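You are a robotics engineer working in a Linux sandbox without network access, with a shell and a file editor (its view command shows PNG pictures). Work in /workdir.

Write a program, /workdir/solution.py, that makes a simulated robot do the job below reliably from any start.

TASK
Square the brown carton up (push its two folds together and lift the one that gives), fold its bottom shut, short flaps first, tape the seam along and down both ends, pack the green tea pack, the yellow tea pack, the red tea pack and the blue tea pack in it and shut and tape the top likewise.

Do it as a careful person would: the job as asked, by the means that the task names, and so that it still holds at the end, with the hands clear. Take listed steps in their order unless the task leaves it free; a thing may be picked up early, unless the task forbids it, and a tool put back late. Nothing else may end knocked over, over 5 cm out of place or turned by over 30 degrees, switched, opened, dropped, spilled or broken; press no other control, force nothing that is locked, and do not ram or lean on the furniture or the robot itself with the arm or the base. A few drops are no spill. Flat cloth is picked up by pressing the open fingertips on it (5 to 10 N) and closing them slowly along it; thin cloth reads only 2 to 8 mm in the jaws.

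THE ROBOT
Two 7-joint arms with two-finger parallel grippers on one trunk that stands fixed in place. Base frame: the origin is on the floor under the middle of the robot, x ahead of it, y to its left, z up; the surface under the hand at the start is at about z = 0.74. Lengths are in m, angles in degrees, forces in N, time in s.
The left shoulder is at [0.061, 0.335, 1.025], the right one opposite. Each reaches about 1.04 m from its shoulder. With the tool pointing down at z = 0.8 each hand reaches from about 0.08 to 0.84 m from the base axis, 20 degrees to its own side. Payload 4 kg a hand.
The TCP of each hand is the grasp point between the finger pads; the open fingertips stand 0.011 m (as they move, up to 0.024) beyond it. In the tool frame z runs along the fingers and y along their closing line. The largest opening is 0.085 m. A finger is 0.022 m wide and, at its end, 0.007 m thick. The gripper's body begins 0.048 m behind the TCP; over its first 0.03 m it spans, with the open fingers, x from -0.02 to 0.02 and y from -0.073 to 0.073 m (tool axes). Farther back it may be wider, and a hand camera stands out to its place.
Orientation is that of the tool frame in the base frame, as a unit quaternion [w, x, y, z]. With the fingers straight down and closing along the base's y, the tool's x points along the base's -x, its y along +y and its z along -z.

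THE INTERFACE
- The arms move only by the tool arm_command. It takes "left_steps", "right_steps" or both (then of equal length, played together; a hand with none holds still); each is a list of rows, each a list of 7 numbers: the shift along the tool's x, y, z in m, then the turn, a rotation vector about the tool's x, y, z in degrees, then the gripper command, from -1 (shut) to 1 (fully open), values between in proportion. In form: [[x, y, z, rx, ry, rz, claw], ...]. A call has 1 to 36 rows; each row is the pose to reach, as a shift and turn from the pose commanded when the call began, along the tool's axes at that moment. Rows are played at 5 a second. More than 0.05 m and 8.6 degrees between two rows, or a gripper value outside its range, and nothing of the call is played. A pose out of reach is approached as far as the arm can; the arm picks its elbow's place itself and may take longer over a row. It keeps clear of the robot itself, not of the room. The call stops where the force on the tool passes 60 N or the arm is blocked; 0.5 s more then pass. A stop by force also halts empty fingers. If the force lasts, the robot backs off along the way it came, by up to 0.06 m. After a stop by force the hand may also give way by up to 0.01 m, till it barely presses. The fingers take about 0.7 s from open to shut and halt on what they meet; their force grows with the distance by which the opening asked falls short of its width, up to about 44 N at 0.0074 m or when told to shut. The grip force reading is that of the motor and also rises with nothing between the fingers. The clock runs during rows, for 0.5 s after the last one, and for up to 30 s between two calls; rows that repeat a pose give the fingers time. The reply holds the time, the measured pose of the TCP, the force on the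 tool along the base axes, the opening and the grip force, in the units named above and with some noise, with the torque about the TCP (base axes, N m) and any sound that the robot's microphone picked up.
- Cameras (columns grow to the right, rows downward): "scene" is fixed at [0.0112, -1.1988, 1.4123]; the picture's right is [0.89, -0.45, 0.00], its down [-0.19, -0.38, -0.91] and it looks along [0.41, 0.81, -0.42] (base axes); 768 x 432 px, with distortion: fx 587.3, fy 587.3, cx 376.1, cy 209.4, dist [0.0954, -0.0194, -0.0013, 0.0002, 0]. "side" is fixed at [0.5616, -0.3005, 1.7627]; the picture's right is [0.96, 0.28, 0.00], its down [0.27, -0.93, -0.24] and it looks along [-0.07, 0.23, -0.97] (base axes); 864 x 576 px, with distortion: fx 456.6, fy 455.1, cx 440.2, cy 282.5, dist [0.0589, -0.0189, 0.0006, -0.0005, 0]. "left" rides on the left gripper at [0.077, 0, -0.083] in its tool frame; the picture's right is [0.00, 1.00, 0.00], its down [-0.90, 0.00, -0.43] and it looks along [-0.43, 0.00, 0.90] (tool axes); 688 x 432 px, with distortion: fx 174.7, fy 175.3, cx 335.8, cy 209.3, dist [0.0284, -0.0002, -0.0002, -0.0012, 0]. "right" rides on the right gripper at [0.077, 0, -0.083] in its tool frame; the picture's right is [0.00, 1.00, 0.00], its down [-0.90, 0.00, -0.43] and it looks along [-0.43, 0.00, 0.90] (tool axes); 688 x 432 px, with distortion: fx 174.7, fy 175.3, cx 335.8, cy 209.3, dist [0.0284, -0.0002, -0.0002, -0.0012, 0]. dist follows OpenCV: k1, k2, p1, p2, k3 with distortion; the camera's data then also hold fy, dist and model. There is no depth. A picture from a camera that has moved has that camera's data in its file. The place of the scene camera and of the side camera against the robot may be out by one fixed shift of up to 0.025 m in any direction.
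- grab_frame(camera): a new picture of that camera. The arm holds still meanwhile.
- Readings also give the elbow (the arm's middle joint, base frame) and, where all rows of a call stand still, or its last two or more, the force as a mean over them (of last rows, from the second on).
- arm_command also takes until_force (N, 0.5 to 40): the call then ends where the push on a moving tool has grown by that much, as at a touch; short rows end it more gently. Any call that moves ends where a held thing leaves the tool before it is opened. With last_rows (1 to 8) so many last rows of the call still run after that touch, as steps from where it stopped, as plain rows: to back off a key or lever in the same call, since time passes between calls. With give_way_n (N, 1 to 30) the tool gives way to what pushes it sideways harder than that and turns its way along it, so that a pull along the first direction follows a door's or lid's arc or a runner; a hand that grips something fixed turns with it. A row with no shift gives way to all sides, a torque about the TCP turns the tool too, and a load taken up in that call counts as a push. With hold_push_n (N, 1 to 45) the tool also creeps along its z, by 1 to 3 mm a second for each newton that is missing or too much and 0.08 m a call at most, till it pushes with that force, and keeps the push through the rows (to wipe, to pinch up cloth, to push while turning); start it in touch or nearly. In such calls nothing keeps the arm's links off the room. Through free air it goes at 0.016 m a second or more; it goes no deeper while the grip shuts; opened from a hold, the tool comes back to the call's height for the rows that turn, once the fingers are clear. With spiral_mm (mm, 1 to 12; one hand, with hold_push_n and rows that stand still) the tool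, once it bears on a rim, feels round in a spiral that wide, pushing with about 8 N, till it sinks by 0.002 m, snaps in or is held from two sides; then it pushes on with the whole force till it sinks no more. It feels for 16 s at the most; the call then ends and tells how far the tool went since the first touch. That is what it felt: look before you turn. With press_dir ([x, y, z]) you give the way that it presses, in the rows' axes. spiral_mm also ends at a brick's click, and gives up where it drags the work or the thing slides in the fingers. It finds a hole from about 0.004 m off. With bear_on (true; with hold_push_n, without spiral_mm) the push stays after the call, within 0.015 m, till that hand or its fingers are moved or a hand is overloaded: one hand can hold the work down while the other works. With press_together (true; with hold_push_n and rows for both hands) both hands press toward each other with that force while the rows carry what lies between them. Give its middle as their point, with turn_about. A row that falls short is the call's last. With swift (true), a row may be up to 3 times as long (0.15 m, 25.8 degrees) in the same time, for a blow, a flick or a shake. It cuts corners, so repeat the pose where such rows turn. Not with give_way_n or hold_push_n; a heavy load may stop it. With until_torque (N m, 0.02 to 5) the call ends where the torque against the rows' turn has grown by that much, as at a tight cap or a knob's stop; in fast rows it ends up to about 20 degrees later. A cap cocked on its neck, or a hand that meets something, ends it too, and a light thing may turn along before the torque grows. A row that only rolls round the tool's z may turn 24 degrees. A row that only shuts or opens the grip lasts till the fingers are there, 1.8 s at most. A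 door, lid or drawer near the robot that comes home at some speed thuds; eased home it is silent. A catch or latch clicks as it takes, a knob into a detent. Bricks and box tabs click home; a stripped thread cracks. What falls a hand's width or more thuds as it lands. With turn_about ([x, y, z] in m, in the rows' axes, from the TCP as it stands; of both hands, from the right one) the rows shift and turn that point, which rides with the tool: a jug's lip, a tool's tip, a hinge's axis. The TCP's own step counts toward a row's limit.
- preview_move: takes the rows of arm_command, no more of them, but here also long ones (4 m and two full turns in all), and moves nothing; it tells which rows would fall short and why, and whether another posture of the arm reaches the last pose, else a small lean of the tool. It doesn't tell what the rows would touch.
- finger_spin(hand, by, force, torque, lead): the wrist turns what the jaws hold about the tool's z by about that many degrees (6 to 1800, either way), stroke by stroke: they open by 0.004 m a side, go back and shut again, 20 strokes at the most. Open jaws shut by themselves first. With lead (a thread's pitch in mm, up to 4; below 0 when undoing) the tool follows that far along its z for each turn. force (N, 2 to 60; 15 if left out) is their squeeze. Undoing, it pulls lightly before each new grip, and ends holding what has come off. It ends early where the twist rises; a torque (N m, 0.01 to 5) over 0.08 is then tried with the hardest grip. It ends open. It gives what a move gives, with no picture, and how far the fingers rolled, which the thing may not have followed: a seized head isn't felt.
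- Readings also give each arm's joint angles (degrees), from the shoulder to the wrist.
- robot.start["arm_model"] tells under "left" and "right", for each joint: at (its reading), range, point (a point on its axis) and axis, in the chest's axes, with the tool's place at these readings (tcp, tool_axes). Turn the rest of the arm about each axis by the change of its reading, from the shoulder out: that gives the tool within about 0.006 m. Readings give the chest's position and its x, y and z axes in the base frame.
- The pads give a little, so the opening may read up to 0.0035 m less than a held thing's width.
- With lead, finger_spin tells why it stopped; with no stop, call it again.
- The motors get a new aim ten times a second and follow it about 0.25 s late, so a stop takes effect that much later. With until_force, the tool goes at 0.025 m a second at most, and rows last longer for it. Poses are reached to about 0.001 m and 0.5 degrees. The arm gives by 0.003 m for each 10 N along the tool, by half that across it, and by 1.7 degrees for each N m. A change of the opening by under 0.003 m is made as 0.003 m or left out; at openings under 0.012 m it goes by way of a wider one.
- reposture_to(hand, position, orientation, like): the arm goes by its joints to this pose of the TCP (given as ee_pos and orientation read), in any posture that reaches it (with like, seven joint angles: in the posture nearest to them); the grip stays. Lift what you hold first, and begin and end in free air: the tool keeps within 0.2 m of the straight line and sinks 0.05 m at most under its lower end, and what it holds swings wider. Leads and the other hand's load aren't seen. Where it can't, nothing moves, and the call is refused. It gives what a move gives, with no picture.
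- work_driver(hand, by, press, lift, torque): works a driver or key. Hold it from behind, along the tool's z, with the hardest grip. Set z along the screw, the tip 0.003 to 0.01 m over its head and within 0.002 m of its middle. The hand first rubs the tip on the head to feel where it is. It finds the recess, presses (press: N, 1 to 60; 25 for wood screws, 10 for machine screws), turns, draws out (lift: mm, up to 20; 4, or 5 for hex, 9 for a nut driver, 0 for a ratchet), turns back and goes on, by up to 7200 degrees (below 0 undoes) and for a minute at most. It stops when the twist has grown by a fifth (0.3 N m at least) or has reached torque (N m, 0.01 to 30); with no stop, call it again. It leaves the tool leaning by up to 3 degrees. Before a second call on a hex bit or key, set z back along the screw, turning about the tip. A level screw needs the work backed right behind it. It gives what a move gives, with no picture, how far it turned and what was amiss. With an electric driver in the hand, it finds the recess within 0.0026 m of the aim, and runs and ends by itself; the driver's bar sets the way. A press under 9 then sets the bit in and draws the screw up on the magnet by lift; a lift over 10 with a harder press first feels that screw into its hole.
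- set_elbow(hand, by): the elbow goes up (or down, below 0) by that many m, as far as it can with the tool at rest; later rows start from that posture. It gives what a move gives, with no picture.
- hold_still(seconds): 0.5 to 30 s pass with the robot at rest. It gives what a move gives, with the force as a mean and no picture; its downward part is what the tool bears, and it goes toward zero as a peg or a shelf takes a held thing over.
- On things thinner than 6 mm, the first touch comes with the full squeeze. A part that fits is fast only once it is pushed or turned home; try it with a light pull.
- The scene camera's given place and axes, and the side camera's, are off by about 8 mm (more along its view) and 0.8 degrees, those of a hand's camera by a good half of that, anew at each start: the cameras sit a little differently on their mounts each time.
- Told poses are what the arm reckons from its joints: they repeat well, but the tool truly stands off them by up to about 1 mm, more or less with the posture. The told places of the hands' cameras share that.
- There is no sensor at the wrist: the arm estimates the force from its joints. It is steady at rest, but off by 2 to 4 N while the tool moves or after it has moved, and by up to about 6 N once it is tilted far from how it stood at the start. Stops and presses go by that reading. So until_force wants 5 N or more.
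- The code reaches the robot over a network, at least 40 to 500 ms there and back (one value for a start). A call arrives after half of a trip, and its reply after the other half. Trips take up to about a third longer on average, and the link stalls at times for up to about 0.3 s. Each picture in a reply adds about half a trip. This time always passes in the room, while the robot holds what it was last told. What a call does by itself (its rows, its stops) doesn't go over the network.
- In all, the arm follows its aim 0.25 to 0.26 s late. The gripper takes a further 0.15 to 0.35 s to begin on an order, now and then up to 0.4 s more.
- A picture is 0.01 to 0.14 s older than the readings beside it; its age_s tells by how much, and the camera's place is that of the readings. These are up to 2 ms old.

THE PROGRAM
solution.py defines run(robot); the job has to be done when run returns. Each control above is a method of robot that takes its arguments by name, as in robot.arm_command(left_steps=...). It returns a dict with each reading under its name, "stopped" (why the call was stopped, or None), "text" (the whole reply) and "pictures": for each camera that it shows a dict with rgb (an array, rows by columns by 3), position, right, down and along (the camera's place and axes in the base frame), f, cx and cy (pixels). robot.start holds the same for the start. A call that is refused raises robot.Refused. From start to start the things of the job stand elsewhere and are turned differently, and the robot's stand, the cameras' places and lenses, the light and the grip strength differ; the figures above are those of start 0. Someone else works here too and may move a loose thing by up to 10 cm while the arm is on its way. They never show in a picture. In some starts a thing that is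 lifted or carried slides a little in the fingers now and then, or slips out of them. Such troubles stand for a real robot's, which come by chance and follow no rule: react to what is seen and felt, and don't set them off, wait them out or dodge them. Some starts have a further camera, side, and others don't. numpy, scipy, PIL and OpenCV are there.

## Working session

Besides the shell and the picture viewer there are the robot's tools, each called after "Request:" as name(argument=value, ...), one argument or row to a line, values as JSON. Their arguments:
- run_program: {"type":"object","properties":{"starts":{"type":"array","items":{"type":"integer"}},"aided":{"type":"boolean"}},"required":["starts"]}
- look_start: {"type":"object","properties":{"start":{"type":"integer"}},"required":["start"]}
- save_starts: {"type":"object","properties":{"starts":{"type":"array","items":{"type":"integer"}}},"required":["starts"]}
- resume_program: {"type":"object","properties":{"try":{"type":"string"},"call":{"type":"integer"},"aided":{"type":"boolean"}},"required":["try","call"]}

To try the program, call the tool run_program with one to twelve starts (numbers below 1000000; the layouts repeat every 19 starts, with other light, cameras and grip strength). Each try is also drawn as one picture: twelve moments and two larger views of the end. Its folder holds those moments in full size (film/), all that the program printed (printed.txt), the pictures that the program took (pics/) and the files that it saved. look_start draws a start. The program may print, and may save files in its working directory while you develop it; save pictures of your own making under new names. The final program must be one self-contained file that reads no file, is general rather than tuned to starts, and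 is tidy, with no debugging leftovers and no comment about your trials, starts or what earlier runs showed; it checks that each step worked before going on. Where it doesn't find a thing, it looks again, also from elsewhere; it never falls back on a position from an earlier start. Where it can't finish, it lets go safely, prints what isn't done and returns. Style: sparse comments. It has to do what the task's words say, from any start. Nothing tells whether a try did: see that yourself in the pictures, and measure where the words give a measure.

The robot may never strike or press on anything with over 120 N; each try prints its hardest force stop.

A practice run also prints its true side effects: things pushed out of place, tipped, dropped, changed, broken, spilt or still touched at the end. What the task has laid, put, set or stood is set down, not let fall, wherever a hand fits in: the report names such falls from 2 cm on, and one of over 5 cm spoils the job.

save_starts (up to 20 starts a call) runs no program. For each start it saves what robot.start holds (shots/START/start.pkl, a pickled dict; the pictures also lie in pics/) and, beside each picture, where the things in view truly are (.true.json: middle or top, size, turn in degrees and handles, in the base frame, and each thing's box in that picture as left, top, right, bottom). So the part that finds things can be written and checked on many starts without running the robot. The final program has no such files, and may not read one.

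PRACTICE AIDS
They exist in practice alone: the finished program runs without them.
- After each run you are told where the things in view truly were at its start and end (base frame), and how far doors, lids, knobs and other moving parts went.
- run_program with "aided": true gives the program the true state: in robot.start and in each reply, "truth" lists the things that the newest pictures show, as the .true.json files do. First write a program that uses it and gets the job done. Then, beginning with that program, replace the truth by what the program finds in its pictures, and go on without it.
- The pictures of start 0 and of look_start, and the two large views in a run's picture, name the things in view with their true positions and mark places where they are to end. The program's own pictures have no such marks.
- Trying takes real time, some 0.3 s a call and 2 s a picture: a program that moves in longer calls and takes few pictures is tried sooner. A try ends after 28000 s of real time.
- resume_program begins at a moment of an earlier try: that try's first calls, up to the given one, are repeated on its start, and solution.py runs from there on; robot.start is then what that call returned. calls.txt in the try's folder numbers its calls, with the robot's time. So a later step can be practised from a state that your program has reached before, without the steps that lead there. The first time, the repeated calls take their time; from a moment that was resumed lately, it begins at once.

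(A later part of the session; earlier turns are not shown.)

Request:
run_program(
  starts=[62,48,73,49,55,60,46],
  aided=true,
)

```text
start 62: the program ran to its end; ended at 928 s after 465 calls; force stops 0; side effects: none; picture: runs/062_start62/film.png
truly, at the start (base frame, m): brown carton middle [0.502, -0.097, 0.742], turned -72.0 degrees; tea pack middle [0.699, 0.226, 0.78], turned 80.0 degrees; brown carton inside top [0.459, -0.111, 0.814], turned -72.0 degrees; tea pack middle [0.715, 0.12, 0.78], turned -53.0 degrees; tea pack middle [0.537, 0.082, 0.78], turned -58.0 degrees; tea pack middle [0.628, 0.119, 0.78], turned -90.0 degrees; brown carton left bottom flap middle [0.414, -0.094, 0.748], turned to 0.0 degrees (shut 90.0, open 0.0); brown carton front bottom flap middle [0.42, -0.124, 0.742], turned to -0.0 degrees (shut 90.0, open 0.0); brown carton left wall middle [0.492, -0.068, 0.748], turned to 2.0 degrees (shut 90.0, open 0.0); brown carton back bottom flap middle [0.464, -0.257, 0.751], turned to 0.0 degrees (shut 90.0, open 0.0); brown carton back wall middle [0.546, -0.229, 0.751], turned to 178.0 degrees (shut 90.0, open 0.0); brown carton right bottom flap middle [0.477, -0.284, 0.744], turned to -0.0 degrees (shut 90.0, open 0.0); brown carton left top flap middle [0.571, -0.042, 0.748], turned to 0.0 degrees (shut 90.0, open 0.0); brown carton front top flap middle [0.584, -0.069, 0.742], turned to -0.0 degrees (shut 90.0, open 0.0); brown carton right wall middle [0.555, -0.258, 0.744], turned to 2.0 degrees (shut 90.0, open 0.0); brown carton back top flap middle [0.628, -0.202, 0.751], turned to 0.0 degrees (shut 90.0, open 0.0)
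truly, at the end (base frame, m): brown carton middle [0.522, -0.268, 0.792], turned -162.0 degrees; tea pack middle [0.558, -0.215, 0.787], turned 18.0 degrees; tea pack middle [0.462, -0.247, 0.787], turned 18.0 degrees; tea pack middle [0.539, -0.154, 0.787], turned 18.0 degrees; tea pack middle [0.444, -0.186, 0.787], turned 19.0 degrees; brown carton left top flap middle [0.562, -0.179, 0.839], turned to 90.0 degrees (shut 90.0, open 0.0); brown carton right top flap middle [0.436, -0.221, 0.839], turned to 90.0 degrees (shut 90.0, open 0.0); brown carton back top flap middle [0.488, -0.165, 0.843], turned to 90.3 degrees (shut 90.0, open 0.0); brown carton front top flap middle [0.51, -0.234, 0.843], turned to 90.3 degrees (shut 90.0, open 0.0); brown carton right wall middle [0.402, -0.232, 0.792], turned to 89.9 degrees (shut 90.0, open 0.0); brown carton left wall middle [0.596, -0.167, 0.792], turned to 89.9 degrees (shut 90.0, open 0.0); brown carton back wall middle [0.476, -0.131, 0.792], turned to 90.1 degrees (shut 90.0, open 0.0); brown carton left bottom flap middle [0.562, -0.179, 0.745], turned to 89.7 degrees (shut 90.0, open 0.0); brown carton back bottom flap middle [0.488, -0.165, 0.742], turned to 90.0 degrees (shut 90.0, open 0.0); brown carton front bottom flap middle [0.51, -0.234, 0.742], turned to 90.0 degrees (shut 90.0, open 0.0); red tape gun middle [0.598, -0.399, 0.769], turned 0.0 degrees
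truly, parts that move: brown carton left bottom flap turns from 90 (shut) to 0 (open) degrees: 0 at the start, 0 to 90 on the way, 89.7 at the end; brown carton front bottom flap turns from 90 (shut) to 0 (open) degrees: -0 at the start, -0.3 to 90.3 on the way, 90 at the end; brown carton left wall turns from 90 (shut) to 0 (open) degrees: 2 at the start, 2 to 135 on the way, 89.9 at the end; brown carton back bottom flap turns from 90 (shut) to 0 (open) degrees: 0 at the start, 0 to 90.3 on the way, 90 at the end; brown carton back wall turns from 90 (shut) to 0 (open) degrees: 178 at the start, 45 to 178 on the way, 90.1 at the end; brown carton right bottom flap turns from 90 (shut) to 0 (open) degrees: -0 at the start, -0 to 90 on the way, 89.7 at the end; brown carton left top flap turns from 90 (shut) to 0 (open) degrees: 0 at the start, -3.8 to 90 on the way, 90 at the end; brown carton front top flap turns from 90 (shut) to 0 (open) degrees: -0 at the start, -0.3 to 90.3 on the way, 90.3 at the end
stow: the red tea pack is not where it was

start 48: the program ran to its end; ended at 815 s after 403 calls; force stops 0; side effects: none; picture: runs/062_start48/film.png
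truly, at the start (base frame, m): brown carton middle [0.399, -0.103, 0.742], turned -87.0 degrees; tea pack middle [0.385, 0.061, 0.78], turned 150.0 degrees; brown carton inside top [0.354, -0.105, 0.814], turned -87.0 degrees; tea pack middle [0.325, 0.159, 0.78], turned 108.0 degrees; tea pack middle [0.577, 0.078, 0.78], turned -155.0 degrees; tea pack middle [0.488, 0.126, 0.78], turned -97.0 degrees; brown carton left wall middle [0.397, -0.073, 0.748], turned to 2.0 degrees (shut 90.0, open 0.0); brown carton left top flap middle [0.479, -0.069, 0.748], turned to 0.0 degrees (shut 90.0, open 0.0); brown carton front top flap middle [0.485, -0.099, 0.742], turned to -0.0 degrees (shut 90.0, open 0.0); brown carton back wall middle [0.405, -0.243, 0.751], turned to 178.0 degrees (shut 90.0, open 0.0); brown carton back top flap middle [0.491, -0.239, 0.751], turned to 0.0 degrees (shut 90.0, open 0.0); brown carton left bottom flap middle [0.315, -0.077, 0.748], turned to 0.0 degrees (shut 90.0, open 0.0); brown carton front bottom flap middle [0.312, -0.107, 0.742], turned to -0.0 degrees (shut 90.0, open 0.0); brown carton back bottom flap middle [0.319, -0.247, 0.751], turned to 0.0 degrees (shut 90.0, open 0.0); brown carton right bottom flap middle [0.324, -0.277, 0.744], turned to -0.0 degrees (shut 90.0, open 0.0); carton leaflet middle [0.79, -0.174, 0.873], turned -78.0 degrees
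truly, at the end (base frame, m): brown carton middle [0.453, -0.263, 0.792], turned -150.0 degrees; tea pack middle [0.48, -0.201, 0.787], turned -150.0 degrees; brown carton inside top [0.418, -0.2, 0.748], turned -150.0 degrees; tea pack middle [0.392, -0.251, 0.787], turned 29.0 degrees; tea pack middle [0.448, -0.147, 0.787], turned 29.0 degrees; tea pack middle [0.361, -0.197, 0.787], turned 30.0 degrees; brown carton right top flap middle [0.36, -0.233, 0.839], turned to 90.0 degrees (shut 90.0, open 0.0); brown carton left top flap middle [0.475, -0.167, 0.839], turned to 90.0 degrees (shut 90.0, open 0.0); brown carton back top flap middle [0.4, -0.169, 0.843], turned to 90.3 degrees (shut 90.0, open 0.0); brown carton front top flap middle [0.436, -0.232, 0.843], turned to 90.3 degrees (shut 90.0, open 0.0); brown carton right wall middle [0.329, -0.251, 0.792], turned to 89.9 degrees (shut 90.0, open 0.0); brown carton left wall middle [0.506, -0.15, 0.792], turned to 89.9 degrees (shut 90.0, open 0.0); brown carton back wall middle [0.382, -0.138, 0.792], turned to 90.1 degrees (shut 90.0, open 0.0); brown carton left bottom flap middle [0.475, -0.167, 0.745], turned to 89.7 degrees (shut 90.0, open 0.0); brown carton back bottom flap middle [0.4, -0.169, 0.742], turned to 90.0 degrees (shut 90.0, open 0.0); brown carton front bottom flap middle [0.436, -0.232, 0.742], turned to 90.0 degrees (shut 90.0, open 0.0)
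truly, parts that move: brown carton left wall turns from 90 (shut) to 0 (open) degrees: 2 at the start, 2 to 135 on the way, 89.9 at the end; brown carton left top flap turns from 90 (shut) to 0 (open) degrees: 0 at the start, -4.2 to 90 on the way, 90 at the end; brown carton front top flap turns from 90 (shut) to 0 (open) degrees: -0 at the start, -1.5 to 90.4 on the way, 90.3 at the end; brown carton back wall turns from 90 (shut) to 0 (open) degrees: 178 at the start, 45 to 178 on the way, 90.1 at the end; brown carton back top flap turns from 90 (shut) to 0 (open) degrees: 0 at the start, -0.3 to 90.3 on the way, 90.3 at the end; brown carton left bottom flap turns from 90 (shut) to 0 (open) degrees: 0 at the start, 0 to 90 on the way, 89.7 at the end; brown carton front bottom flap turns from 90 (shut) to 0 (open) degrees: -0 at the start, -0.4 to 90.4 on the way, 90 at the end; brown carton back bottom flap turns from 90 (shut) to 0 (open) degrees: 0 at the start, 0 to 90.4 on the way, 90 at the end
tape: the tape gun slid in the fingers

start 73: the program ran to its end; ended at 781 s after 389 calls; force stops 0; side effects: none; picture: runs/062_start73/film.png
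truly, at the start (base frame, m): brown carton middle [0.39, -0.14, 0.742], turned -86.0 degrees; tea pack middle [0.247, 0.161, 0.78], turned -179.0 degrees; brown carton inside top [0.346, -0.143, 0.813], turned -86.0 degrees; tea pack middle [0.561, 0.134, 0.78], turned -102.0 degrees; tea pack middle [0.245, 0.012, 0.78], turned -16.0 degrees; tea pack middle [0.381, 0.081, 0.78], turned 77.0 degrees; brown carton front top flap middle [0.477, -0.133, 0.742], turned to 0.0 degrees (shut 90.0, open 0.0); brown carton left top flap middle [0.47, -0.103, 0.748], turned to 0.0 degrees (shut 90.0, open 0.0); brown carton back top flap middle [0.487, -0.272, 0.751], turned to 0.0 degrees (shut 90.0, open 0.0); carton leaflet middle [0.734, -0.183, 0.873], turned -86.0 degrees; brown carton left wall middle [0.388, -0.11, 0.748], turned to 2.0 degrees (shut 90.0, open 0.0); brown carton back wall middle [0.401, -0.279, 0.751], turned to 178.0 degrees (shut 90.0, open 0.0); brown carton left bottom flap middle [0.306, -0.116, 0.748], turned to 0.0 degrees (shut 90.0, open 0.0); brown carton front bottom flap middle [0.304, -0.146, 0.742], turned to 0.0 degrees (shut 90.0, open 0.0); brown carton back bottom flap middle [0.315, -0.286, 0.751], turned to 0.0 degrees (shut 90.0, open 0.0); red tape gun middle [0.453, -0.509, 0.769], turned 9.0 degrees
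truly, at the end (base frame, m): brown carton middle [0.454, -0.263, 0.792], turned -150.0 degrees; tea pack middle [0.48, -0.203, 0.787], turned -150.0 degrees; brown carton inside top [0.418, -0.201, 0.748], turned -150.0 degrees; tea pack middle [0.393, -0.252, 0.787], turned -151.0 degrees; tea pack middle [0.448, -0.147, 0.787], turned -151.0 degrees; tea pack middle [0.362, -0.196, 0.787], turned -150.0 degrees; brown carton right top flap middle [0.361, -0.233, 0.839], turned to 90.0 degrees (shut 90.0, open 0.0); brown carton left top flap middle [0.476, -0.168, 0.839], turned to 90.0 degrees (shut 90.0, open 0.0); brown carton back top flap middle [0.4, -0.169, 0.843], turned to 90.3 degrees (shut 90.0, open 0.0); brown carton front top flap middle [0.436, -0.232, 0.843], turned to 90.3 degrees (shut 90.0, open 0.0); brown carton right wall middle [0.33, -0.251, 0.792], turned to 89.9 degrees (shut 90.0, open 0.0); brown carton left wall middle [0.507, -0.15, 0.792], turned to 89.9 degrees (shut 90.0, open 0.0); brown carton back wall middle [0.383, -0.138, 0.792], turned to 90.1 degrees (shut 90.0, open 0.0); brown carton left bottom flap middle [0.476, -0.168, 0.745], turned to 89.7 degrees (shut 90.0, open 0.0); brown carton back bottom flap middle [0.4, -0.169, 0.742], turned to 90.0 degrees (shut 90.0, open 0.0); brown carton front bottom flap middle [0.436, -0.232, 0.742], turned to 90.0 degrees (shut 90.0, open 0.0)
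truly, parts that move: brown carton front top flap turns from 90 (shut) to 0 (open) degrees: 0 at the start, -0.6 to 90.3 on the way, 90.3 at the end; brown carton left top flap turns from 90 (shut) to 0 (open) degrees: 0 at the start, -4.1 to 90.4 on the way, 90 at the end; brown carton back top flap turns from 90 (shut) to 0 (open) degrees: 0 at the start, -0.8 to 90.3 on the way, 90.3 at the end; brown carton left wall turns from 90 (shut) to 0 (open) degrees: 2 at the start, 2 to 135 on the way, 89.9 at the end; brown carton back wall turns from 90 (shut) to 0 (open) degrees: 178 at the start, 45 to 178 on the way, 90.1 at the end; brown carton left bottom flap turns from 90 (shut) to 0 (open) degrees: 0 at the start, 0 to 90.1 on the way, 89.7 at the end; brown carton front bottom flap turns from 90 (shut) to 0 (open) degrees: 0 at the start, -0.1 to 90.3 on the way, 90 at the end; brown carton back bottom flap turns from 90 (shut) to 0 (open) degrees: 0 at the start, 0 to 90.3 on the way, 90 at the end

start 49: the program ran to its end; ended at 824 s after 383 calls; force stops 0; side effects: none; picture: runs/062_start49/film.png
truly, at the start (base frame, m): brown carton middle [0.481, -0.152, 0.742], turned -85.0 degrees; tea pack middle [0.387, 0.043, 0.78], turned -85.0 degrees; brown carton inside top [0.437, -0.156, 0.813], turned -85.0 degrees; tea pack middle [0.508, 0.137, 0.78], turned -33.0 degrees; tea pack middle [0.502, 0.026, 0.78], turned 35.0 degrees; tea pack middle [0.377, 0.142, 0.78], turned 168.0 degrees; brown carton back bottom flap middle [0.407, -0.299, 0.751], turned to 0.0 degrees (shut 90.0, open 0.0); brown carton left bottom flap middle [0.396, -0.129, 0.748], turned to 0.0 degrees (shut 90.0, open 0.0); brown carton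 front bottom flap middle [0.395, -0.16, 0.742], turned to 0.0 degrees (shut 90.0, open 0.0); brown carton back wall middle [0.493, -0.292, 0.751], turned to 178.0 degrees (shut 90.0, open 0.0); brown carton left wall middle [0.479, -0.122, 0.748], turned to 2.0 degrees (shut 90.0, open 0.0); brown carton right bottom flap middle [0.413, -0.329, 0.744], turned to -0.0 degrees (shut 90.0, open 0.0); brown carton right wall middle [0.496, -0.322, 0.744], turned to 2.0 degrees (shut 90.0, open 0.0); brown carton left top flap middle [0.561, -0.115, 0.748], turned to 0.0 degrees (shut 90.0, open 0.0); brown carton back top flap middle [0.579, -0.284, 0.751], turned to 0.0 degrees (shut 90.0, open 0.0); brown carton front top flap middle [0.567, -0.145, 0.742], turned to 0.0 degrees (shut 90.0, open 0.0)
truly, at the end (base frame, m): brown carton middle [0.453, -0.262, 0.792], turned -151.0 degrees; tea pack middle [0.478, -0.202, 0.787], turned -151.0 degrees; brown carton inside top [0.418, -0.2, 0.748], turned -151.0 degrees; tea pack middle [0.392, -0.252, 0.787], turned -151.0 degrees; tea pack middle [0.446, -0.145, 0.787], turned -151.0 degrees; tea pack middle [0.36, -0.196, 0.787], turned 30.0 degrees; brown carton left top flap middle [0.476, -0.167, 0.839], turned to 90.0 degrees (shut 90.0, open 0.0); brown carton right top flap middle [0.361, -0.232, 0.839], turned to 90.0 degrees (shut 90.0, open 0.0); brown carton back top flap middle [0.401, -0.168, 0.843], turned to 90.3 degrees (shut 90.0, open 0.0); brown carton front top flap middle [0.436, -0.231, 0.843], turned to 90.3 degrees (shut 90.0, open 0.0); brown carton left wall middle [0.507, -0.15, 0.792], turned to 89.9 degrees (shut 90.0, open 0.0); brown carton right wall middle [0.329, -0.249, 0.792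], turned to 89.9 degrees (shut 90.0, open 0.0); brown carton back wall middle [0.383, -0.137, 0.792], turned to 90.1 degrees (shut 90.0, open 0.0); brown carton left bottom flap middle [0.476, -0.167, 0.745], turned to 89.7 degrees (shut 90.0, open 0.0); brown carton back bottom flap middle [0.401, -0.168, 0.742], turned to 90.0 degrees (shut 90.0, open 0.0); brown carton front bottom flap middle [0.436, -0.231, 0.742], turned to 90.0 degrees (shut 90.0, open 0.0)
truly, parts that move: brown carton back bottom flap turns from 90 (shut) to 0 (open) degrees: 0 at the start, 0 to 90.3 on the way, 90 at the end; brown carton left bottom flap turns from 90 (shut) to 0 (open) degrees: 0 at the start, 0 to 90 on the way, 89.7 at the end; brown carton front bottom flap turns from 90 (shut) to 0 (open) degrees: 0 at the start, -0.3 to 90.3 on the way, 90 at the end; brown carton back wall turns from 90 (shut) to 0 (open) degrees: 178 at the start, 45 to 178 on the way, 90.1 at the end; brown carton left wall turns from 90 (shut) to 0 (open) degrees: 2 at the start, 2 to 135 on the way, 89.9 at the end; brown carton right bottom flap turns from 90 (shut) to 0 (open) degrees: -0 at the start, -0 to 90 on the way, 89.7 at the end; brown carton right wall turns from 90 (shut) to 0 (open) degrees: 2 at the start, 2 to 135 on the way, 89.9 at the end; brown carton left top flap turns from 90 (shut) to 0 (open) degrees: 0 at the start, -3.8 to 90 on the way, 90 at the end
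stow: the blue tea pack is not in its place in the carton

start 55: the program ran to its end; ended at 978 s after 428 calls; force stops 0; side effects: none; picture: runs/062_start55/film.png
truly, at the start (base frame, m): brown carton middle [0.442, -0.197, 0.742], turned -64.0 degrees; tea pack middle [0.376, -0.011, 0.78], turned 76.0 degrees; brown carton inside top [0.402, -0.216, 0.814], turned -64.0 degrees; tea pack middle [0.639, -0.01, 0.78], turned 132.0 degrees; tea pack middle [0.506, 0.038, 0.78], turned -43.0 degrees; tea pack middle [0.634, 0.097, 0.78], turned 107.0 degrees; brown carton back wall middle [0.503, -0.323, 0.751], turned to 178.0 degrees (shut 90.0, open 0.0); brown carton back bottom flap middle [0.425, -0.36, 0.751], turned to 0.0 degrees (shut 90.0, open 0.0); brown carton back top flap middle [0.581, -0.286, 0.751], turned to 0.0 degrees (shut 90.0, open 0.0); brown carton right wall middle [0.516, -0.35, 0.744], turned to 2.0 degrees (shut 90.0, open 0.0); brown carton left wall middle [0.429, -0.17, 0.748], turned to 2.0 degrees (shut 90.0, open 0.0); brown carton front bottom flap middle [0.364, -0.234, 0.742], turned to -0.0 degrees (shut 90.0, open 0.0); brown carton right bottom flap middle [0.442, -0.386, 0.744], turned to -0.0 degrees (shut 90.0, open 0.0); brown carton left bottom flap middle [0.355, -0.205, 0.748], turned to 0.0 degrees (shut 90.0, open 0.0); brown carton right top flap middle [0.59, -0.314, 0.744], turned to -0.0 degrees (shut 90.0, open 0.0); brown carton front top flap middle [0.52, -0.159, 0.742], turned to -0.0 degrees (shut 90.0, open 0.0)
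truly, at the end (base frame, m): brown carton middle [0.473, -0.265, 0.792], turned -155.0 degrees; tea pack middle [0.503, -0.207, 0.787], turned 25.0 degrees; brown carton inside top [0.442, -0.2, 0.748], turned -155.0 degrees; tea pack middle [0.407, -0.244, 0.787], turned -155.0 degrees; tea pack middle [0.478, -0.146, 0.787], turned 24.0 degrees; tea pack middle [0.388, -0.19, 0.787], turned -155.0 degrees; brown carton left top flap middle [0.502, -0.172, 0.839], turned to 90.0 degrees (shut 90.0, open 0.0); brown carton right top flap middle [0.382, -0.229, 0.839], turned to 90.0 degrees (shut 90.0, open 0.0); brown carton back top flap middle [0.427, -0.168, 0.843], turned to 90.3 degrees (shut 90.0, open 0.0); brown carton front top flap middle [0.458, -0.233, 0.843], turned to 90.3 degrees (shut 90.0, open 0.0); brown carton left wall middle [0.534, -0.157, 0.792], turned to 89.9 degrees (shut 90.0, open 0.0); brown carton right wall middle [0.35, -0.244, 0.792], turned to 89.9 degrees (shut 90.0, open 0.0); brown carton back wall middle [0.411, -0.135, 0.792], turned to 90.1 degrees (shut 90.0, open 0.0); brown carton left bottom flap middle [0.502, -0.172, 0.745], turned to 89.7 degrees (shut 90.0, open 0.0); brown carton back bottom flap middle [0.427, -0.168, 0.742], turned to 90.0 degrees (shut 90.0, open 0.0); brown carton front bottom flap middle [0.458, -0.233, 0.742], turned to 90.0 degrees (shut 90.0, open 0.0)
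truly, parts that move: brown carton back wall turns from 90 (shut) to 0 (open) degrees: 178 at the start, 45 to 178 on the way, 90.1 at the end; brown carton back bottom flap turns from 90 (shut) to 0 (open) degrees: 0 at the start, 0 to 90.3 on the way, 90 at the end; brown carton back top flap turns from 90 (shut) to 0 (open) degrees: 0 at the start, -0.2 to 90.4 on the way, 90.3 at the end; brown carton right wall turns from 90 (shut) to 0 (open) degrees: 2 at the start, 2 to 135 on the way, 89.9 at the end; brown carton left wall turns from 90 (shut) to 0 (open) degrees: 2 at the start, 2 to 135 on the way, 89.9 at the end; brown carton front bottom flap turns from 90 (shut) to 0 (open) degrees: -0 at the start, -0 to 90.4 on the way, 90 at the end; brown carton right bottom flap turns from 90 (shut) to 0 (open) degrees: -0 at the start, -0 to 90.4 on the way, 89.7 at the end; brown carton left bottom flap turns from 90 (shut) to 0 (open) degrees: 0 at the start, 0 to 90 on the way, 89.7 at the end
stow: the green tea pack is not where it was
stow: the blue tea pack slipped out of the fingers

start 60: the program ran to its end; ended at 740 s after 385 calls; force stops 0; side effects: none; picture: runs/062_start60/film.png
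truly, at the start (base frame, m): brown carton middle [0.536, -0.111, 0.742], turned -84.0 degrees; tea pack middle [0.38, 0.045, 0.78], turned -107.0 degrees; brown carton inside top [0.492, -0.116, 0.814], turned -84.0 degrees; tea pack middle [0.52, 0.156, 0.78], turned -60.0 degrees; tea pack middle [0.515, 0.067, 0.78], turned -6.0 degrees; tea pack middle [0.685, 0.135, 0.78], turned -105.0 degrees; brown carton left bottom flap middle [0.451, -0.089, 0.748], turned to 0.0 degrees (shut 90.0, open 0.0); brown carton front bottom flap middle [0.45, -0.12, 0.742], turned to -0.0 degrees (shut 90.0, open 0.0); brown carton back bottom flap middle [0.464, -0.259, 0.751], turned to 0.0 degrees (shut 90.0, open 0.0); brown carton left wall middle [0.533, -0.081, 0.748], turned to 2.0 degrees (shut 90.0, open 0.0); brown carton back wall middle [0.55, -0.25, 0.751], turned to 178.0 degrees (shut 90.0, open 0.0); brown carton right bottom flap middle [0.471, -0.288, 0.744], turned to -0.0 degrees (shut 90.0, open 0.0); brown carton right wall middle [0.553, -0.281, 0.744], turned to 2.0 degrees (shut 90.0, open 0.0); brown carton left top flap middle [0.615, -0.073, 0.748], turned to 0.0 degrees (shut 90.0, open 0.0); brown carton front top flap middle [0.622, -0.103, 0.742], turned to -0.0 degrees (shut 90.0, open 0.0); brown carton back top flap middle [0.636, -0.242, 0.751], turned to 0.0 degrees (shut 90.0, open 0.0)
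truly, at the end (base frame, m): brown carton middle [0.476, -0.265, 0.792], turned -154.0 degrees; tea pack middle [0.505, -0.205, 0.787], turned -154.0 degrees; brown carton inside top [0.445, -0.2, 0.748], turned -154.0 degrees; tea pack middle [0.417, -0.25, 0.787], turned -155.0 degrees; tea pack middle [0.478, -0.147, 0.787], turned -154.0 degrees; tea pack middle [0.387, -0.191, 0.787], turned 25.0 degrees; brown carton left top flap middle [0.504, -0.171, 0.839], turned to 90.0 degrees (shut 90.0, open 0.0); brown carton right top flap middle [0.385, -0.229, 0.839], turned to 90.0 degrees (shut 90.0, open 0.0); brown carton back top flap middle [0.429, -0.168, 0.843], turned to 90.3 degrees (shut 90.0, open 0.0); brown carton front top flap middle [0.461, -0.233, 0.843], turned to 90.3 degrees (shut 90.0, open 0.0); brown carton right wall middle [0.353, -0.245, 0.792], turned to 89.9 degrees (shut 90.0, open 0.0); brown carton left wall middle [0.536, -0.155, 0.792], turned to 89.9 degrees (shut 90.0, open 0.0); brown carton back wall middle [0.413, -0.136, 0.792], turned to 90.1 degrees (shut 90.0, open 0.0); brown carton left bottom flap middle [0.504, -0.171, 0.745], turned to 89.7 degrees (shut 90.0, open 0.0); brown carton back bottom flap middle [0.429, -0.168, 0.742], turned to 90.0 degrees (shut 90.0, open 0.0); brown carton front bottom flap middle [0.461, -0.233, 0.742], turned to 90.0 degrees (shut 90.0, open 0.0)
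truly, parts that move: brown carton left bottom flap turns from 90 (shut) to 0 (open) degrees: 0 at the start, 0 to 90 on the way, 89.7 at the end; brown carton front bottom flap turns from 90 (shut) to 0 (open) degrees: -0 at the start, -0 to 90.3 on the way, 90 at the end; brown carton back bottom flap turns from 90 (shut) to 0 (open) degrees: 0 at the start, 0 to 90.3 on the way, 90 at the end; brown carton left wall turns from 90 (shut) to 0 (open) degrees: 2 at the start, 2 to 135 on the way, 89.9 at the end; brown carton back wall turns from 90 (shut) to 0 (open) degrees: 178 at the start, 45 to 178 on the way, 90.1 at the end; brown carton right bottom flap turns from 90 (shut) to 0 (open) degrees: -0 at the start, -0 to 90 on the way, 89.7 at the end; brown carton right wall turns from 90 (shut) to 0 (open) degrees: 2 at the start, 2 to 135 on the way, 89.9 at the end; brown carton left top flap turns from 90 (shut) to 0 (open) degrees: 0 at the start, -5.2 to 90 on the way, 90 at the end

start 46: the program ran to its end; ended at 1153 s after 643 calls; force stops 0; side effects: none; picture: runs/062_start46/film.png
truly, at the start (base frame, m): brown carton middle [0.47, -0.116, 0.742], turned -56.0 degrees; tea pack middle [0.364, 0.209, 0.78], turned -108.0 degrees; brown carton inside top [0.433, -0.141, 0.813], turned -56.0 degrees; tea pack middle [0.483, 0.196, 0.78], turned -98.0 degrees; tea pack middle [0.405, 0.079, 0.78], turned 103.0 degrees; tea pack middle [0.581, 0.118, 0.78], turned 6.0 degrees; brown carton back wall middle [0.549, -0.232, 0.751], turned to 178.0 degrees (shut 90.0, open 0.0); brown carton back bottom flap middle [0.477, -0.28, 0.751], turned to 0.0 degrees (shut 90.0, open 0.0); brown carton right wall middle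 [0.566, -0.257, 0.744], turned to 2.0 degrees (shut 90.0, open 0.0); brown carton right bottom flap middle [0.498, -0.303, 0.744], turned to -0.0 degrees (shut 90.0, open 0.0); brown carton back top flap middle [0.62, -0.183, 0.751], turned to 0.0 degrees (shut 90.0, open 0.0); brown carton left wall middle [0.453, -0.091, 0.748], turned to 2.0 degrees (shut 90.0, open 0.0); brown carton front bottom flap middle [0.399, -0.165, 0.742], turned to 0.0 degrees (shut 90.0, open 0.0); brown carton left bottom flap middle [0.385, -0.138, 0.748], turned to 0.0 degrees (shut 90.0, open 0.0); brown carton front top flap middle [0.541, -0.068, 0.742], turned to 0.0 degrees (shut 90.0, open 0.0); brown carton left top flap middle [0.521, -0.045, 0.748], turned to 0.0 degrees (shut 90.0, open 0.0)
truly, at the end (base frame, m): brown carton middle [0.478, -0.264, 0.792], turned -155.0 degrees; tea pack middle [0.51, -0.203, 0.787], turned -154.0 degrees; brown carton inside top [0.448, -0.199, 0.748], turned -155.0 degrees; tea pack middle [0.418, -0.248, 0.787], turned -155.0 degrees; tea pack middle [0.481, -0.145, 0.787], turned -155.0 degrees; tea pack middle [0.39, -0.191, 0.787], turned -155.0 degrees; brown carton left top flap middle [0.507, -0.171, 0.839], turned to 89.8 degrees (shut 90.0, open 0.0); brown carton right top flap middle [0.388, -0.227, 0.839], turned to 89.8 degrees (shut 90.0, open 0.0); brown carton front top flap middle [0.463, -0.232, 0.843], turned to 90.0 degrees (shut 90.0, open 0.0); brown carton back top flap middle [0.432, -0.166, 0.843], turned to 90.2 degrees (shut 90.0, open 0.0); brown carton left wall middle [0.54, -0.156, 0.792], turned to 90.0 degrees (shut 90.0, open 0.0); brown carton right wall middle [0.355, -0.242, 0.792], turned to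 90.0 degrees (shut 90.0, open 0.0); brown carton back wall middle [0.417, -0.134, 0.792], turned to 90.0 degrees (shut 90.0, open 0.0); brown carton left bottom flap middle [0.507, -0.171, 0.745], turned to 89.7 degrees (shut 90.0, open 0.0); brown carton front bottom flap middle [0.463, -0.232, 0.742], turned to 90.0 degrees (shut 90.0, open 0.0); brown carton back bottom flap middle [0.432, -0.166, 0.742], turned to 90.0 degrees (shut 90.0, open 0.0)
truly, parts that move: brown carton back wall turns from 90 (shut) to 0 (open) degrees: 178 at the start, 45 to 178 on the way, 90 at the end; brown carton back bottom flap turns from 90 (shut) to 0 (open) degrees: 0 at the start, 0 to 90.3 on the way, 90 at the end; brown carton right wall turns from 90 (shut) to 0 (open) degrees: 2 at the start, 2 to 135 on the way, 90 at the end; brown carton right bottom flap turns from 90 (shut) to 0 (open) degrees: -0 at the start, -0 to 90 on the way, 89.7 at the end; brown carton back top flap turns from 90 (shut) to 0 (open) degrees: 0 at the start, -0.7 to 90.3 on the way, 90.2 at the end; brown carton left wall turns from 90 (shut) to 0 (open) degrees: 2 at the start, 2 to 135 on the way, 90 at the end; brown carton front bottom flap turns from 90 (shut) to 0 (open) degrees: 0 at the start, -0.2 to 90.3 on the way, 90 at the end; brown carton left bottom flap turns from 90 (shut) to 0 (open) degrees: 0 at the start, 0 to 90 on the way, 89.7 at the end
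stow: the blue tea pack is not in its place in the carton
tape: the tape did not stick all along
tape: the tape did not stick all along
tape: the tape did not stick all along
```

```bash
cd /workdir; ./sm 62 | cut -c1-220
```

```text
runs/062_start46 surv lay_ open squa roll fold leng tape cros roll roll stow stow stow stow stow stow stow fold leng tape leng tape leng tape leng tape | repost 11 cpu 128
   min score box 0.20 pack 0.35 gun 0.46 heldgun 0.39 heldpack 0.46 stowed 0.28 sweep 0.20 ################ ######.......### ######.......### ######.......### ################
   17 ~ room 0.32 end 0.29 foot 0.72 packs 0.038 gun [ 0.61  -0.488] -2 g 0.37,0.21 y 0.48,0.19 r 0.40,0.08 b 0.58,0.12
   154 ~ box 0.40 0.444 -0.199 y-154.9 w90.0 f[90 90 90 90]  err 3.7 1.4 y-0.0 w0.1
   286 !! stow the blue tea pack is not in its place in the carton
   302 ~ FOUND blue [ 0.394 -0.246  0.787] [0. 0. 1.] in err 1.5mm 0.0
   377 ~ held gun True 0.49 [2.5 2.2 0.6] [ 0.1 21.3  0.4]
   385 ~ held gun True 0.52 [ 8.5  2.9 -0.7] [-0.1 21.3  1.2]
   388 ~ held gun True 0.47 [9.2 1.6 0.3] [-0.1 21.6  1.4]
   400 !! tape the tape did not stick all along
   404 ~ box 0.44 0.352 -0.238 y-165.8 w90.0 f[90 90 90 90]  err 3.4 1.5 y-0.3 w0.0
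   457 ~ held gun True 0.48 [4.5 2.6 0.5] [ 0.  22.6  0.2]
   465 ~ held gun True 0.51 [6.5 2.4 1. ] [-0.  22.3  0.5]
   468 ~ held gun True 0.46 [ 6.9  1.2 -0.3] [-0.2 21.8  1.1]
   480 !! tape the tape did not stick all along
   484 ~ box 0.43 0.355 -0.236 y-164.6 w90.0 f[90 90 90 90]  err 3.3 1.0 y-0.3 w0.0
   538 ~ held gun True 0.48 [0.8 2.7 0. ] [ 0.1 26.2  0.4]
   546 ~ held gun True 0.40 [-6.1  2.6  1.7] [ 0.1 28.2  0.5]
   549 ~ held gun True 0.40 [-5.8  1.6 -1.6] [-0.1 26.1  1.1]
   557 ~ MOVED aim left 0.4mm 0.2 then 0.4mm 0.2
   557 ~ MOVED aim right 3.9mm 0.7 then 3.9mm 0.8
   562 !! tape the tape did not stick all along
   566 ~ box 0.44 0.359 -0.236 y-166.7 w90.0 f[90 90 90 90]  err 3.2 1.1 y-0.3 w0.0
   643 END []
runs/062_start48 surv lay_ open squa roll fold leng tape tape cros roll roll stow stow stow stow fold leng tape | repost 11 cpu 82
   min score box 0.24 pack 0.39 gun 0.43 heldgun 0.39 heldpack 0.54 stowed 0.28 sweep 0.35 ################ ################
   19 ~ room 0.27 end 0.24 foot 0.70 packs 0.021 gun [ 0.516 -0.545] 17 g 0.38,0.06 y 0.32,0.16 r 0.58,0.08 b 0.49,0.13
   111 ~ held gun True 0.40 [-93.1  -0.1  -8.6] [-0.  -1.8  0.3]
   116 ~ held gun True 0.39 [-98.3   0.2 -10.2] [-0.  -4.9 -0.3]
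   119 ~ held gun True 0.42 [-96.2  -0.9  -9.9] [ -0.  -15.9   0. ]
   125 !! tape the tape gun slid in the fingers
   179 ~ held gun True 0.48 [-11.6   2.8  -5.4] [ -0.1 -12.5   0. ]
   352 ~ held gun True 0.45 [-2.2  0.7 11.7] [-0.  -4.3  1.3]
   355 ~ held gun True 0.48 [-2.2  0.8 13.1] [-0.  -3.6  1. ]
   362 ~ held gun True 0.48 [-4.8  1.  11.6] [-0.  -1.4  0.1]
   376 ~ held gun True 0.49 [-2.6  1.6 12. ] [-0.  -0.8 -0.1]
   385 ~ held gun True 0.49 [-3.9  0.5 12.4] [-0.  -0.9  1. ]
   388 ~ held gun True 0.48 [-4.   1.7 12.6] [-0. -1.  1.]
   403 END []
runs/062_start49 surv lay_ open squa roll fold leng tape cros roll roll stow stow stow stow stow stow fold leng tape | repost 10 cpu 79
   min score box 0.21 pack 0.39 gun 0.45 heldgun 0.40 heldpack 0.47 stowed 0.26 sweep 0.28 ################ ################
   17 ~ room 0.27 end 0.24 foot 0.70 packs -0.013 gun [ 0.466 -0.543] 23 g 0.39,0.04 y 0.51,0.14 r 0.50,0.03 b 0.38,0.14
   269 !! stow the blue tea pack is not in its place in the carton
   285 ~ FOUND blue [ 0.391 -0.277  0.787] [0. 0. 1.] in err 0.4mm 0.0
   383 END []
runs/062_start55 surv lay_ open squa roll fold leng tape cros roll roll stow stow stow stow stow stow stow stow fold leng tape | repost 15 cpu 82
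   min score box 0.22 pack 0.42 gun 0.45 heldgun 0.41 heldpack 0.37 stowed 0.30 sweep 0.34 ################ ################
   17 ~ room 0.32 end 0.19 foot 0.76 packs -0.050 gun [ 0.529 -0.597] 0 g 0.38,-0.01 y 0.64,-0.01 r 0.51,0.04 b 0.64,0.10
   192 !! stow the green tea pack is not where it was
   210 ~ FOUND green [ 0.432 -0.069  0.78 ] [0. 0. 1.]  err 1.7mm 0.0
   286 286 [659] bring:15 L:F3,1,0 g63.7 >heard: thud >stopped in row 13 (left hand): the held thing left the tool; the commanded pose is now the measured one
   287 !! stow the blue tea pack slipped out of the fingers
   307 ~ FOUND blue [ 0.441 -0.09   0.78 ] [0. 0. 1.]  err 1.3mm 0.0
   428 END []
runs/062_start60 surv lay_ open squa roll fold leng tape cros roll roll stow stow stow stow stow fold leng tape | repost 9 cpu 73
   min score box 0.20 pack 0.38 gun 0.43 heldgun 0.43 heldpack 0.50 stowed 0.30 sweep 0.27 ################ ################
   19 ~ room 0.32 end 0.24 foot 0.76 packs 0.005 gun [ 0.512 -0.457] 9 g 0.38,0.04 y 0.52,0.16 r 0.51,0.07 b 0.69,0.14
   31 ~ MOVED gun [ 0.5116 -0.4565] [ 0.5096 -0.4781]
   61 ~ BUMP ('gun', 0.529, -0.464, 0.769, 12)
   385 END []
runs/062_start62 surv clea lay_ open squa roll fold leng tape cros roll roll stow stow stow stow stow stow stow stow stow fold leng tape | repost 12 cpu 84
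   min score box 0.23 pack 0.34 gun 0.46 heldgun 0.40 heldpack 0.54 stowed 0.29 sweep 0.23 ################ ################
   19 ~ room 0.37 end 0.29 foot 0.82 packs 0.042 gun [ 0.574 -0.408] -1 g 0.70,0.23 y 0.72,0.12 r 0.54,0.08 b 0.63,0.12
   290 !! stow the red tea pack is not where it was
   304 ~ FOUND red [0.427 0.07  0.78 ] [0. 0. 1.]  err 1.1mm 0.0
   465 END []
runs/062_start73 surv lay_ open squa roll fold leng tape cros roll roll stow stow stow stow stow fold leng tape | repost 11 cpu 70
   min score box 0.25 pack 0.44 gun 0.45 heldgun 0.44 heldpack 0.50 stowed 0.30 sweep 0.35 ################ ################
   17 ~ room 0.22 end 0.24 foot 0.64 packs -0.028 gun [ 0.432 -0.522] 9 g 0.25,0.16 y 0.56,0.13 r 0.24,0.01 b 0.38,0.08
   186 ~ BUMP ('gun', 0.452, -0.517, 0.769, 10)
   240 ~ box 0.25 0.433 -0.241 y-98.1 w90.0 f[0 0 0 0]  err -1.5 3.2 y-0.7 w-0.1
   389 END []
```

```bash
cd /workdir && cp -r src tmp/src_062 && ./lg 62_start46 335 400 220; ./nt 62_start46
```

```text
338 tape:16 L:F0,2,-1 g74.9 | 0.445 -0.200 y-155.0 w90.1 f[86 86 36 41]
339 tape:17 L:e2,-2,14 F-2,1,20 g78.7 | 0.445 -0.200 y-154.9
340 take_gun:6 R:F2,0,0 g60.2 
341 take_gun:6 reposture_to R:F0,1,1 g60.2 [-22   5 -12  93   1  81  10]->[-66  11 -47  96  -1  46  21] 
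342 take_gun:6 R:F1,1,2 g60.2 | 0.445 -0.200 y-155.0
343 descend:3 R:F0,2,1 g60.2 
~ gun 0.47 
346 descend:3 R:F-1,1,2 g60.2 
347 descend:3 R:F1,1,2 g60.2 
348 take_gun:14 R:F0,2,2 g22.1 s28 
349 tape:21 R:F3,1,-3 g22.1 
~ held gun True 0.47 [ 0.5  1.8 -0.1] [-0.   0.2  0.6]
352 tape:23 R:F3,1,-1 g22.1 
~ held gun True 0.47 [ 0.1  1.9 -0.5] [-0.   0.2  0.6]
355 tape:25 R:e4,2,2 F10,7,-2 g24.0 >heard: rip
356 tape:25 R:e4,1,1 F8,3,-4 g24.3 | 0.445 -0.200 y-154.8 >heard: rip
357 tape:25 R:F2,1,-5 g22.1 
358 tape:25 R:F3,2,-4 g22.1 
359 tape:25 R:F3,2,-1 g22.1 
~ held gun True 0.47 [-1.4  1.8 -1.4] [0.  0.8 0.7]
362 tape:27 R:e2,2,4 F6,4,5 g22.1 >heard: rip
363 tape:27 R:e5,4,8 F11,7,7 g27.2 
364 tape:27 R:e5,5,9 F11,8,10 g34.9 
365 tape:27 R:e2,1,1 F4,3,0 g30.7 
~ held gun False 0.15 [-1.4  1.8 -1.4] [0.  0.8 0.7]
368 tape:27 R:e5,3,6 F11,6,6 g35.5 
369 tape:28 L:e0,0,-9 F-1,2,-2 g74.9 | 0.355 -0.236 y-165.4 >stop4l left-tool
370 tape:28 L:F-1,2,-1 g74.9 R:F2,1,-3 g22.1 
371 tape:29 L:F-3,2,-2 g74.9 
372 tape:30 R:e0,0,2 F4,3,2 g22.1 
373 tape:30 R:e1,0,3 F3,3,7 g22.4 | 0.355 -0.236 y-165.5 >heard: snap
374 tape:30 R:e0,1,3 F3,3,8 g22.4 | 0.355 -0.236 y-165.6
375 tape:30 R:F3,3,-2 g22.1 
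376 tape:31 L:F-1,2,0 g74.9 | 0.354 -0.236 y-165.6
377 tape:32 L:e-1,-4,11 F-5,2,17 g78.1 | 0.355 -0.235 y-165.5
~ held gun True 0.49 [2.5 2.2 0.6] [ 0.1 21.3  0.4]
380 tape:34 R:F2,3,-1 g22.1 
381 tape:34 R:e-2,1,4 F1,3,12 g24.0 >heard: rip
382 tape:34 R:F2,3,5 g22.4 >heard: rip
383 tape:34 R:e-1,1,3 F1,2,10 g28.5 >heard: rip
384 tape:35 R:F1,3,0 g22.4 | 0.355 -0.236 y-165.5 >heard: rip, rip, snap
385 tape:41 L:F-3,4,-1 g75.2 
~ held gun True 0.52 [ 8.5  2.9 -0.7] [-0.1 21.3  1.2]
388 lay_gun:9 R:F0,1,-2 g22.1 
~ held gun True 0.47 [9.2 1.6 0.3] [-0.1 21.6  1.4]
391 release_gun:5 R:F0,0,-3 g22.1 
392 release_gun:7 R:e1,-1,5 F-1,0,0 g22.1 >stop1r touch
393 release_gun:10 R:F0,0,2 g59.5 s0 
394 release_gun:11 R:F0,0,0 g59.5 
395 tape:43 R:F0,2,2 g59.5 
396 inspect:2 L:F-2,2,-2 g85.1 R:F3,-1,1 g85.1 
400 inspect:5 L:F-2,3,1 g84.8 R:F2,1,2 g85.1 
~ box 0.39 0.353 -0.237 y-165.3  
~ tape ######.......###
!! tape the tape did not stick all along
;survey @0 cpu 0;sweep green 0.31;sweep yellow 0.34;sweep red 0.35;sweep blue 0.30;sweep gun 0.50;room 0.32 end 0.29 foot 0.72 packs 0.038 gun [ 0.61  -0.488] -2 g 0.37,0.21 y 0.48,0.19 r 0.40,0.08 b 0.58,0.1
lay_out @20 cpu 24
open_up @28 cpu 26
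square_up @37 cpu 29
roll @50 cpu 31
fold @60 cpu 33
turn_lengthwise @77 cpu 35
tape @86 cpu 38;gun 0.47 err 0.2mm 0.1;held gun True 0.45 [ 1.3  1.7 -0. ] [0.  0.8 0.8];held gun True 0.46 [0.4 2.1 0.6] [0.  1.2 0.7];held gun True 0.46 [-0.8  2.1 -0.3] [0.  1.7 0.7];held gun True 0.39 [ 1.4  1.6 -1.6] [0.  3.2 1.2];held gun True 0.49 [ 0.4  2.4 -1.8] [-0.   2.4  1.4];held gun True 0.46 [ 0.5  1.1 -0.7] [-0.   2.6  1.5];tape ################
turn_crosswise @153 cpu 47
roll @162 cpu 49
roll @174 cpu 52;easiest left 0 of 7 cost 5.5 least 0.0;sweep red 0.20;easiest left 0 of 7 cost 5.7 least 0.0
stow @184 cpu 56;pack green 0.42 err 0.3mm 0.0;held pack green 0.55 [0. 0. 0.] [0. 0. 0.];stowed 0.31 [-51.  31.  -5.] [36. 28. 40.] e 1.1mm 0.0
stow @204 cpu 59;pack yellow 0.35 err 0.3mm 0.0;held pack yellow 0.46 [0. 0. 0.] [0. 0. 0.];stowed 0.28 [52. 33. -5.] [35. 27. 40.] e 1.2mm 0.0
stow @224 cpu 62;pack red 0.41 err 0.6mm 0.0;held pack red 0.56 [0. 0. 0.] [0. 0. 0.];stowed 0.28 [-47. -35.  -5.] [36. 27. 40.] e 2.3mm 0.0
stow @246 cpu 65;pack blue 0.51 err 3.0mm 0.0;held pack blue 0.59 [0. 0. 0.] [0. 0. 0.]
stow @266 cpu 68;pack blue 0.42 err 1.2mm 0.0;held pack blue 0.46 [0. 0. 0.] [0. 0. 0.];!! stow the blue tea pack is not in its place in the carton
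stow @291 cpu 71;inside blue 0.28;tilted blue 0.28;FOUND blue [ 0.394 -0.246  0.787] [0. 0. 1.] in err 1.5mm 0.0
stow @304 cpu 77;stowed 0.32 [ 49. -33.  -5.] [35. 26. 40.] e 1.5mm 0.0
fold @304 cpu 77
turn_lengthwise @321 cpu 79
tape @332 cpu 81;gun 0.47 ;held gun True 0.47 [ 0.5  1.8 -0.1] [-0.   0.2  0.6];held gun True 0.47 [ 0.1  1.9 -0.5] [-0.   0.2  0.6];held gun True 0.47 [-1.4  1.8 -1.4] [0.  0.8 0.7];held gun False 0.15 [-1.4  1.8 -1.4] [0.  0.8 0.7];held gun True 0.49 [2.5 2.2 0.6] [ 0.1 21.3  0.4];held gun True 0.52 [ 8.5  2.9 -0.7] [-0.1 21.3  1.2];held gun True 0.47 [9.2 1.6 0.3] [-0.1 21.6  1.4];tape ######.......###;!! tape the tape did not stick all along
turn_lengthwise @403 cpu 95
tape @412 cpu 97;gun 0.47 err 0.3mm 0.0;held gun True 0.48 [ 1.4  2.1 -0.2] [0.  0.8 0.7];held gun True 0.49 [ 1.1  2.1 -0.4] [0.  0.8 0.7];held gun True 0.48 [-0.4  2.1 -1.8] [0.  0.9 0.8];held gun False 0.17 [-0.4  2.1 -1.8] [0.  0.9 0.8];held gun True 0.48 [4.5 2.6 0.5] [ 0.  22.6  0.2];held gun True 0.51 [6.5 2.4 1. ] [-0.  22.3  0.5];held gun True 0.46 [ 6.9  1.2 -0.3] [-0.2 21.8  1.1];tape ######.......###;!! tape the tape did not stick all along
turn_lengthwise @483 cpu 109
tape @493 cpu 111;gun 0.46 ;held gun True 0.44 [ 0.3  2.6 -0.2] [-0.   0.2  0.3];held gun True 0.46 [ 0.3  2.2 -0.5] [-0.   0.1  0.8];held gun True 0.48 [-1.8  2.1 -2.1] [-0.   0.   0.8];held gun False 0.19 [-1.8  2.1 -2.1] [-0.   0.   0.8];held gun True 0.48 [0.8 2.7 0. ] [ 0.1 26.2  0.4];held gun True 0.40 [-6.1  2.6  1.7] [ 0.1 28.2  0.5];held gun True 0.40 [-5.8  1.6 -1.6] [-0.1 26.1  1.1];MOVED aim left 0.4mm 0.2 then 0.4mm 0.2;MOVED aim right 3.9mm 0.7 then 3.9mm 0.8;tape ######.......###;!! tape the tape did not stick all along
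turn_lengthwise @565 cpu 126
tape @575 cpu 128;gun 0.48 err 0.9mm 0.1;held gun True 0.46 [ 1.1  2.3 -1.1] [0.  0.1 0.6];held gun True 0.47 [ 0.5  2.2 -0.5] [0.  0.2 0.5];held gun True 0.46 [-1.1  2.3 -1.9] [0.  0.7 0.6];held gun True 0.48 [ 1.4  1.5 -2.9] [0.  2.1 1.1];held gun True 0.47 [-0.5  4.6 -1.1] [ 0.   2.4 -0.5];held gun True 0.43 [-0.5  4.1 -1.8] [ 0.1  1.5 -0.9];tape ################;END [];
```

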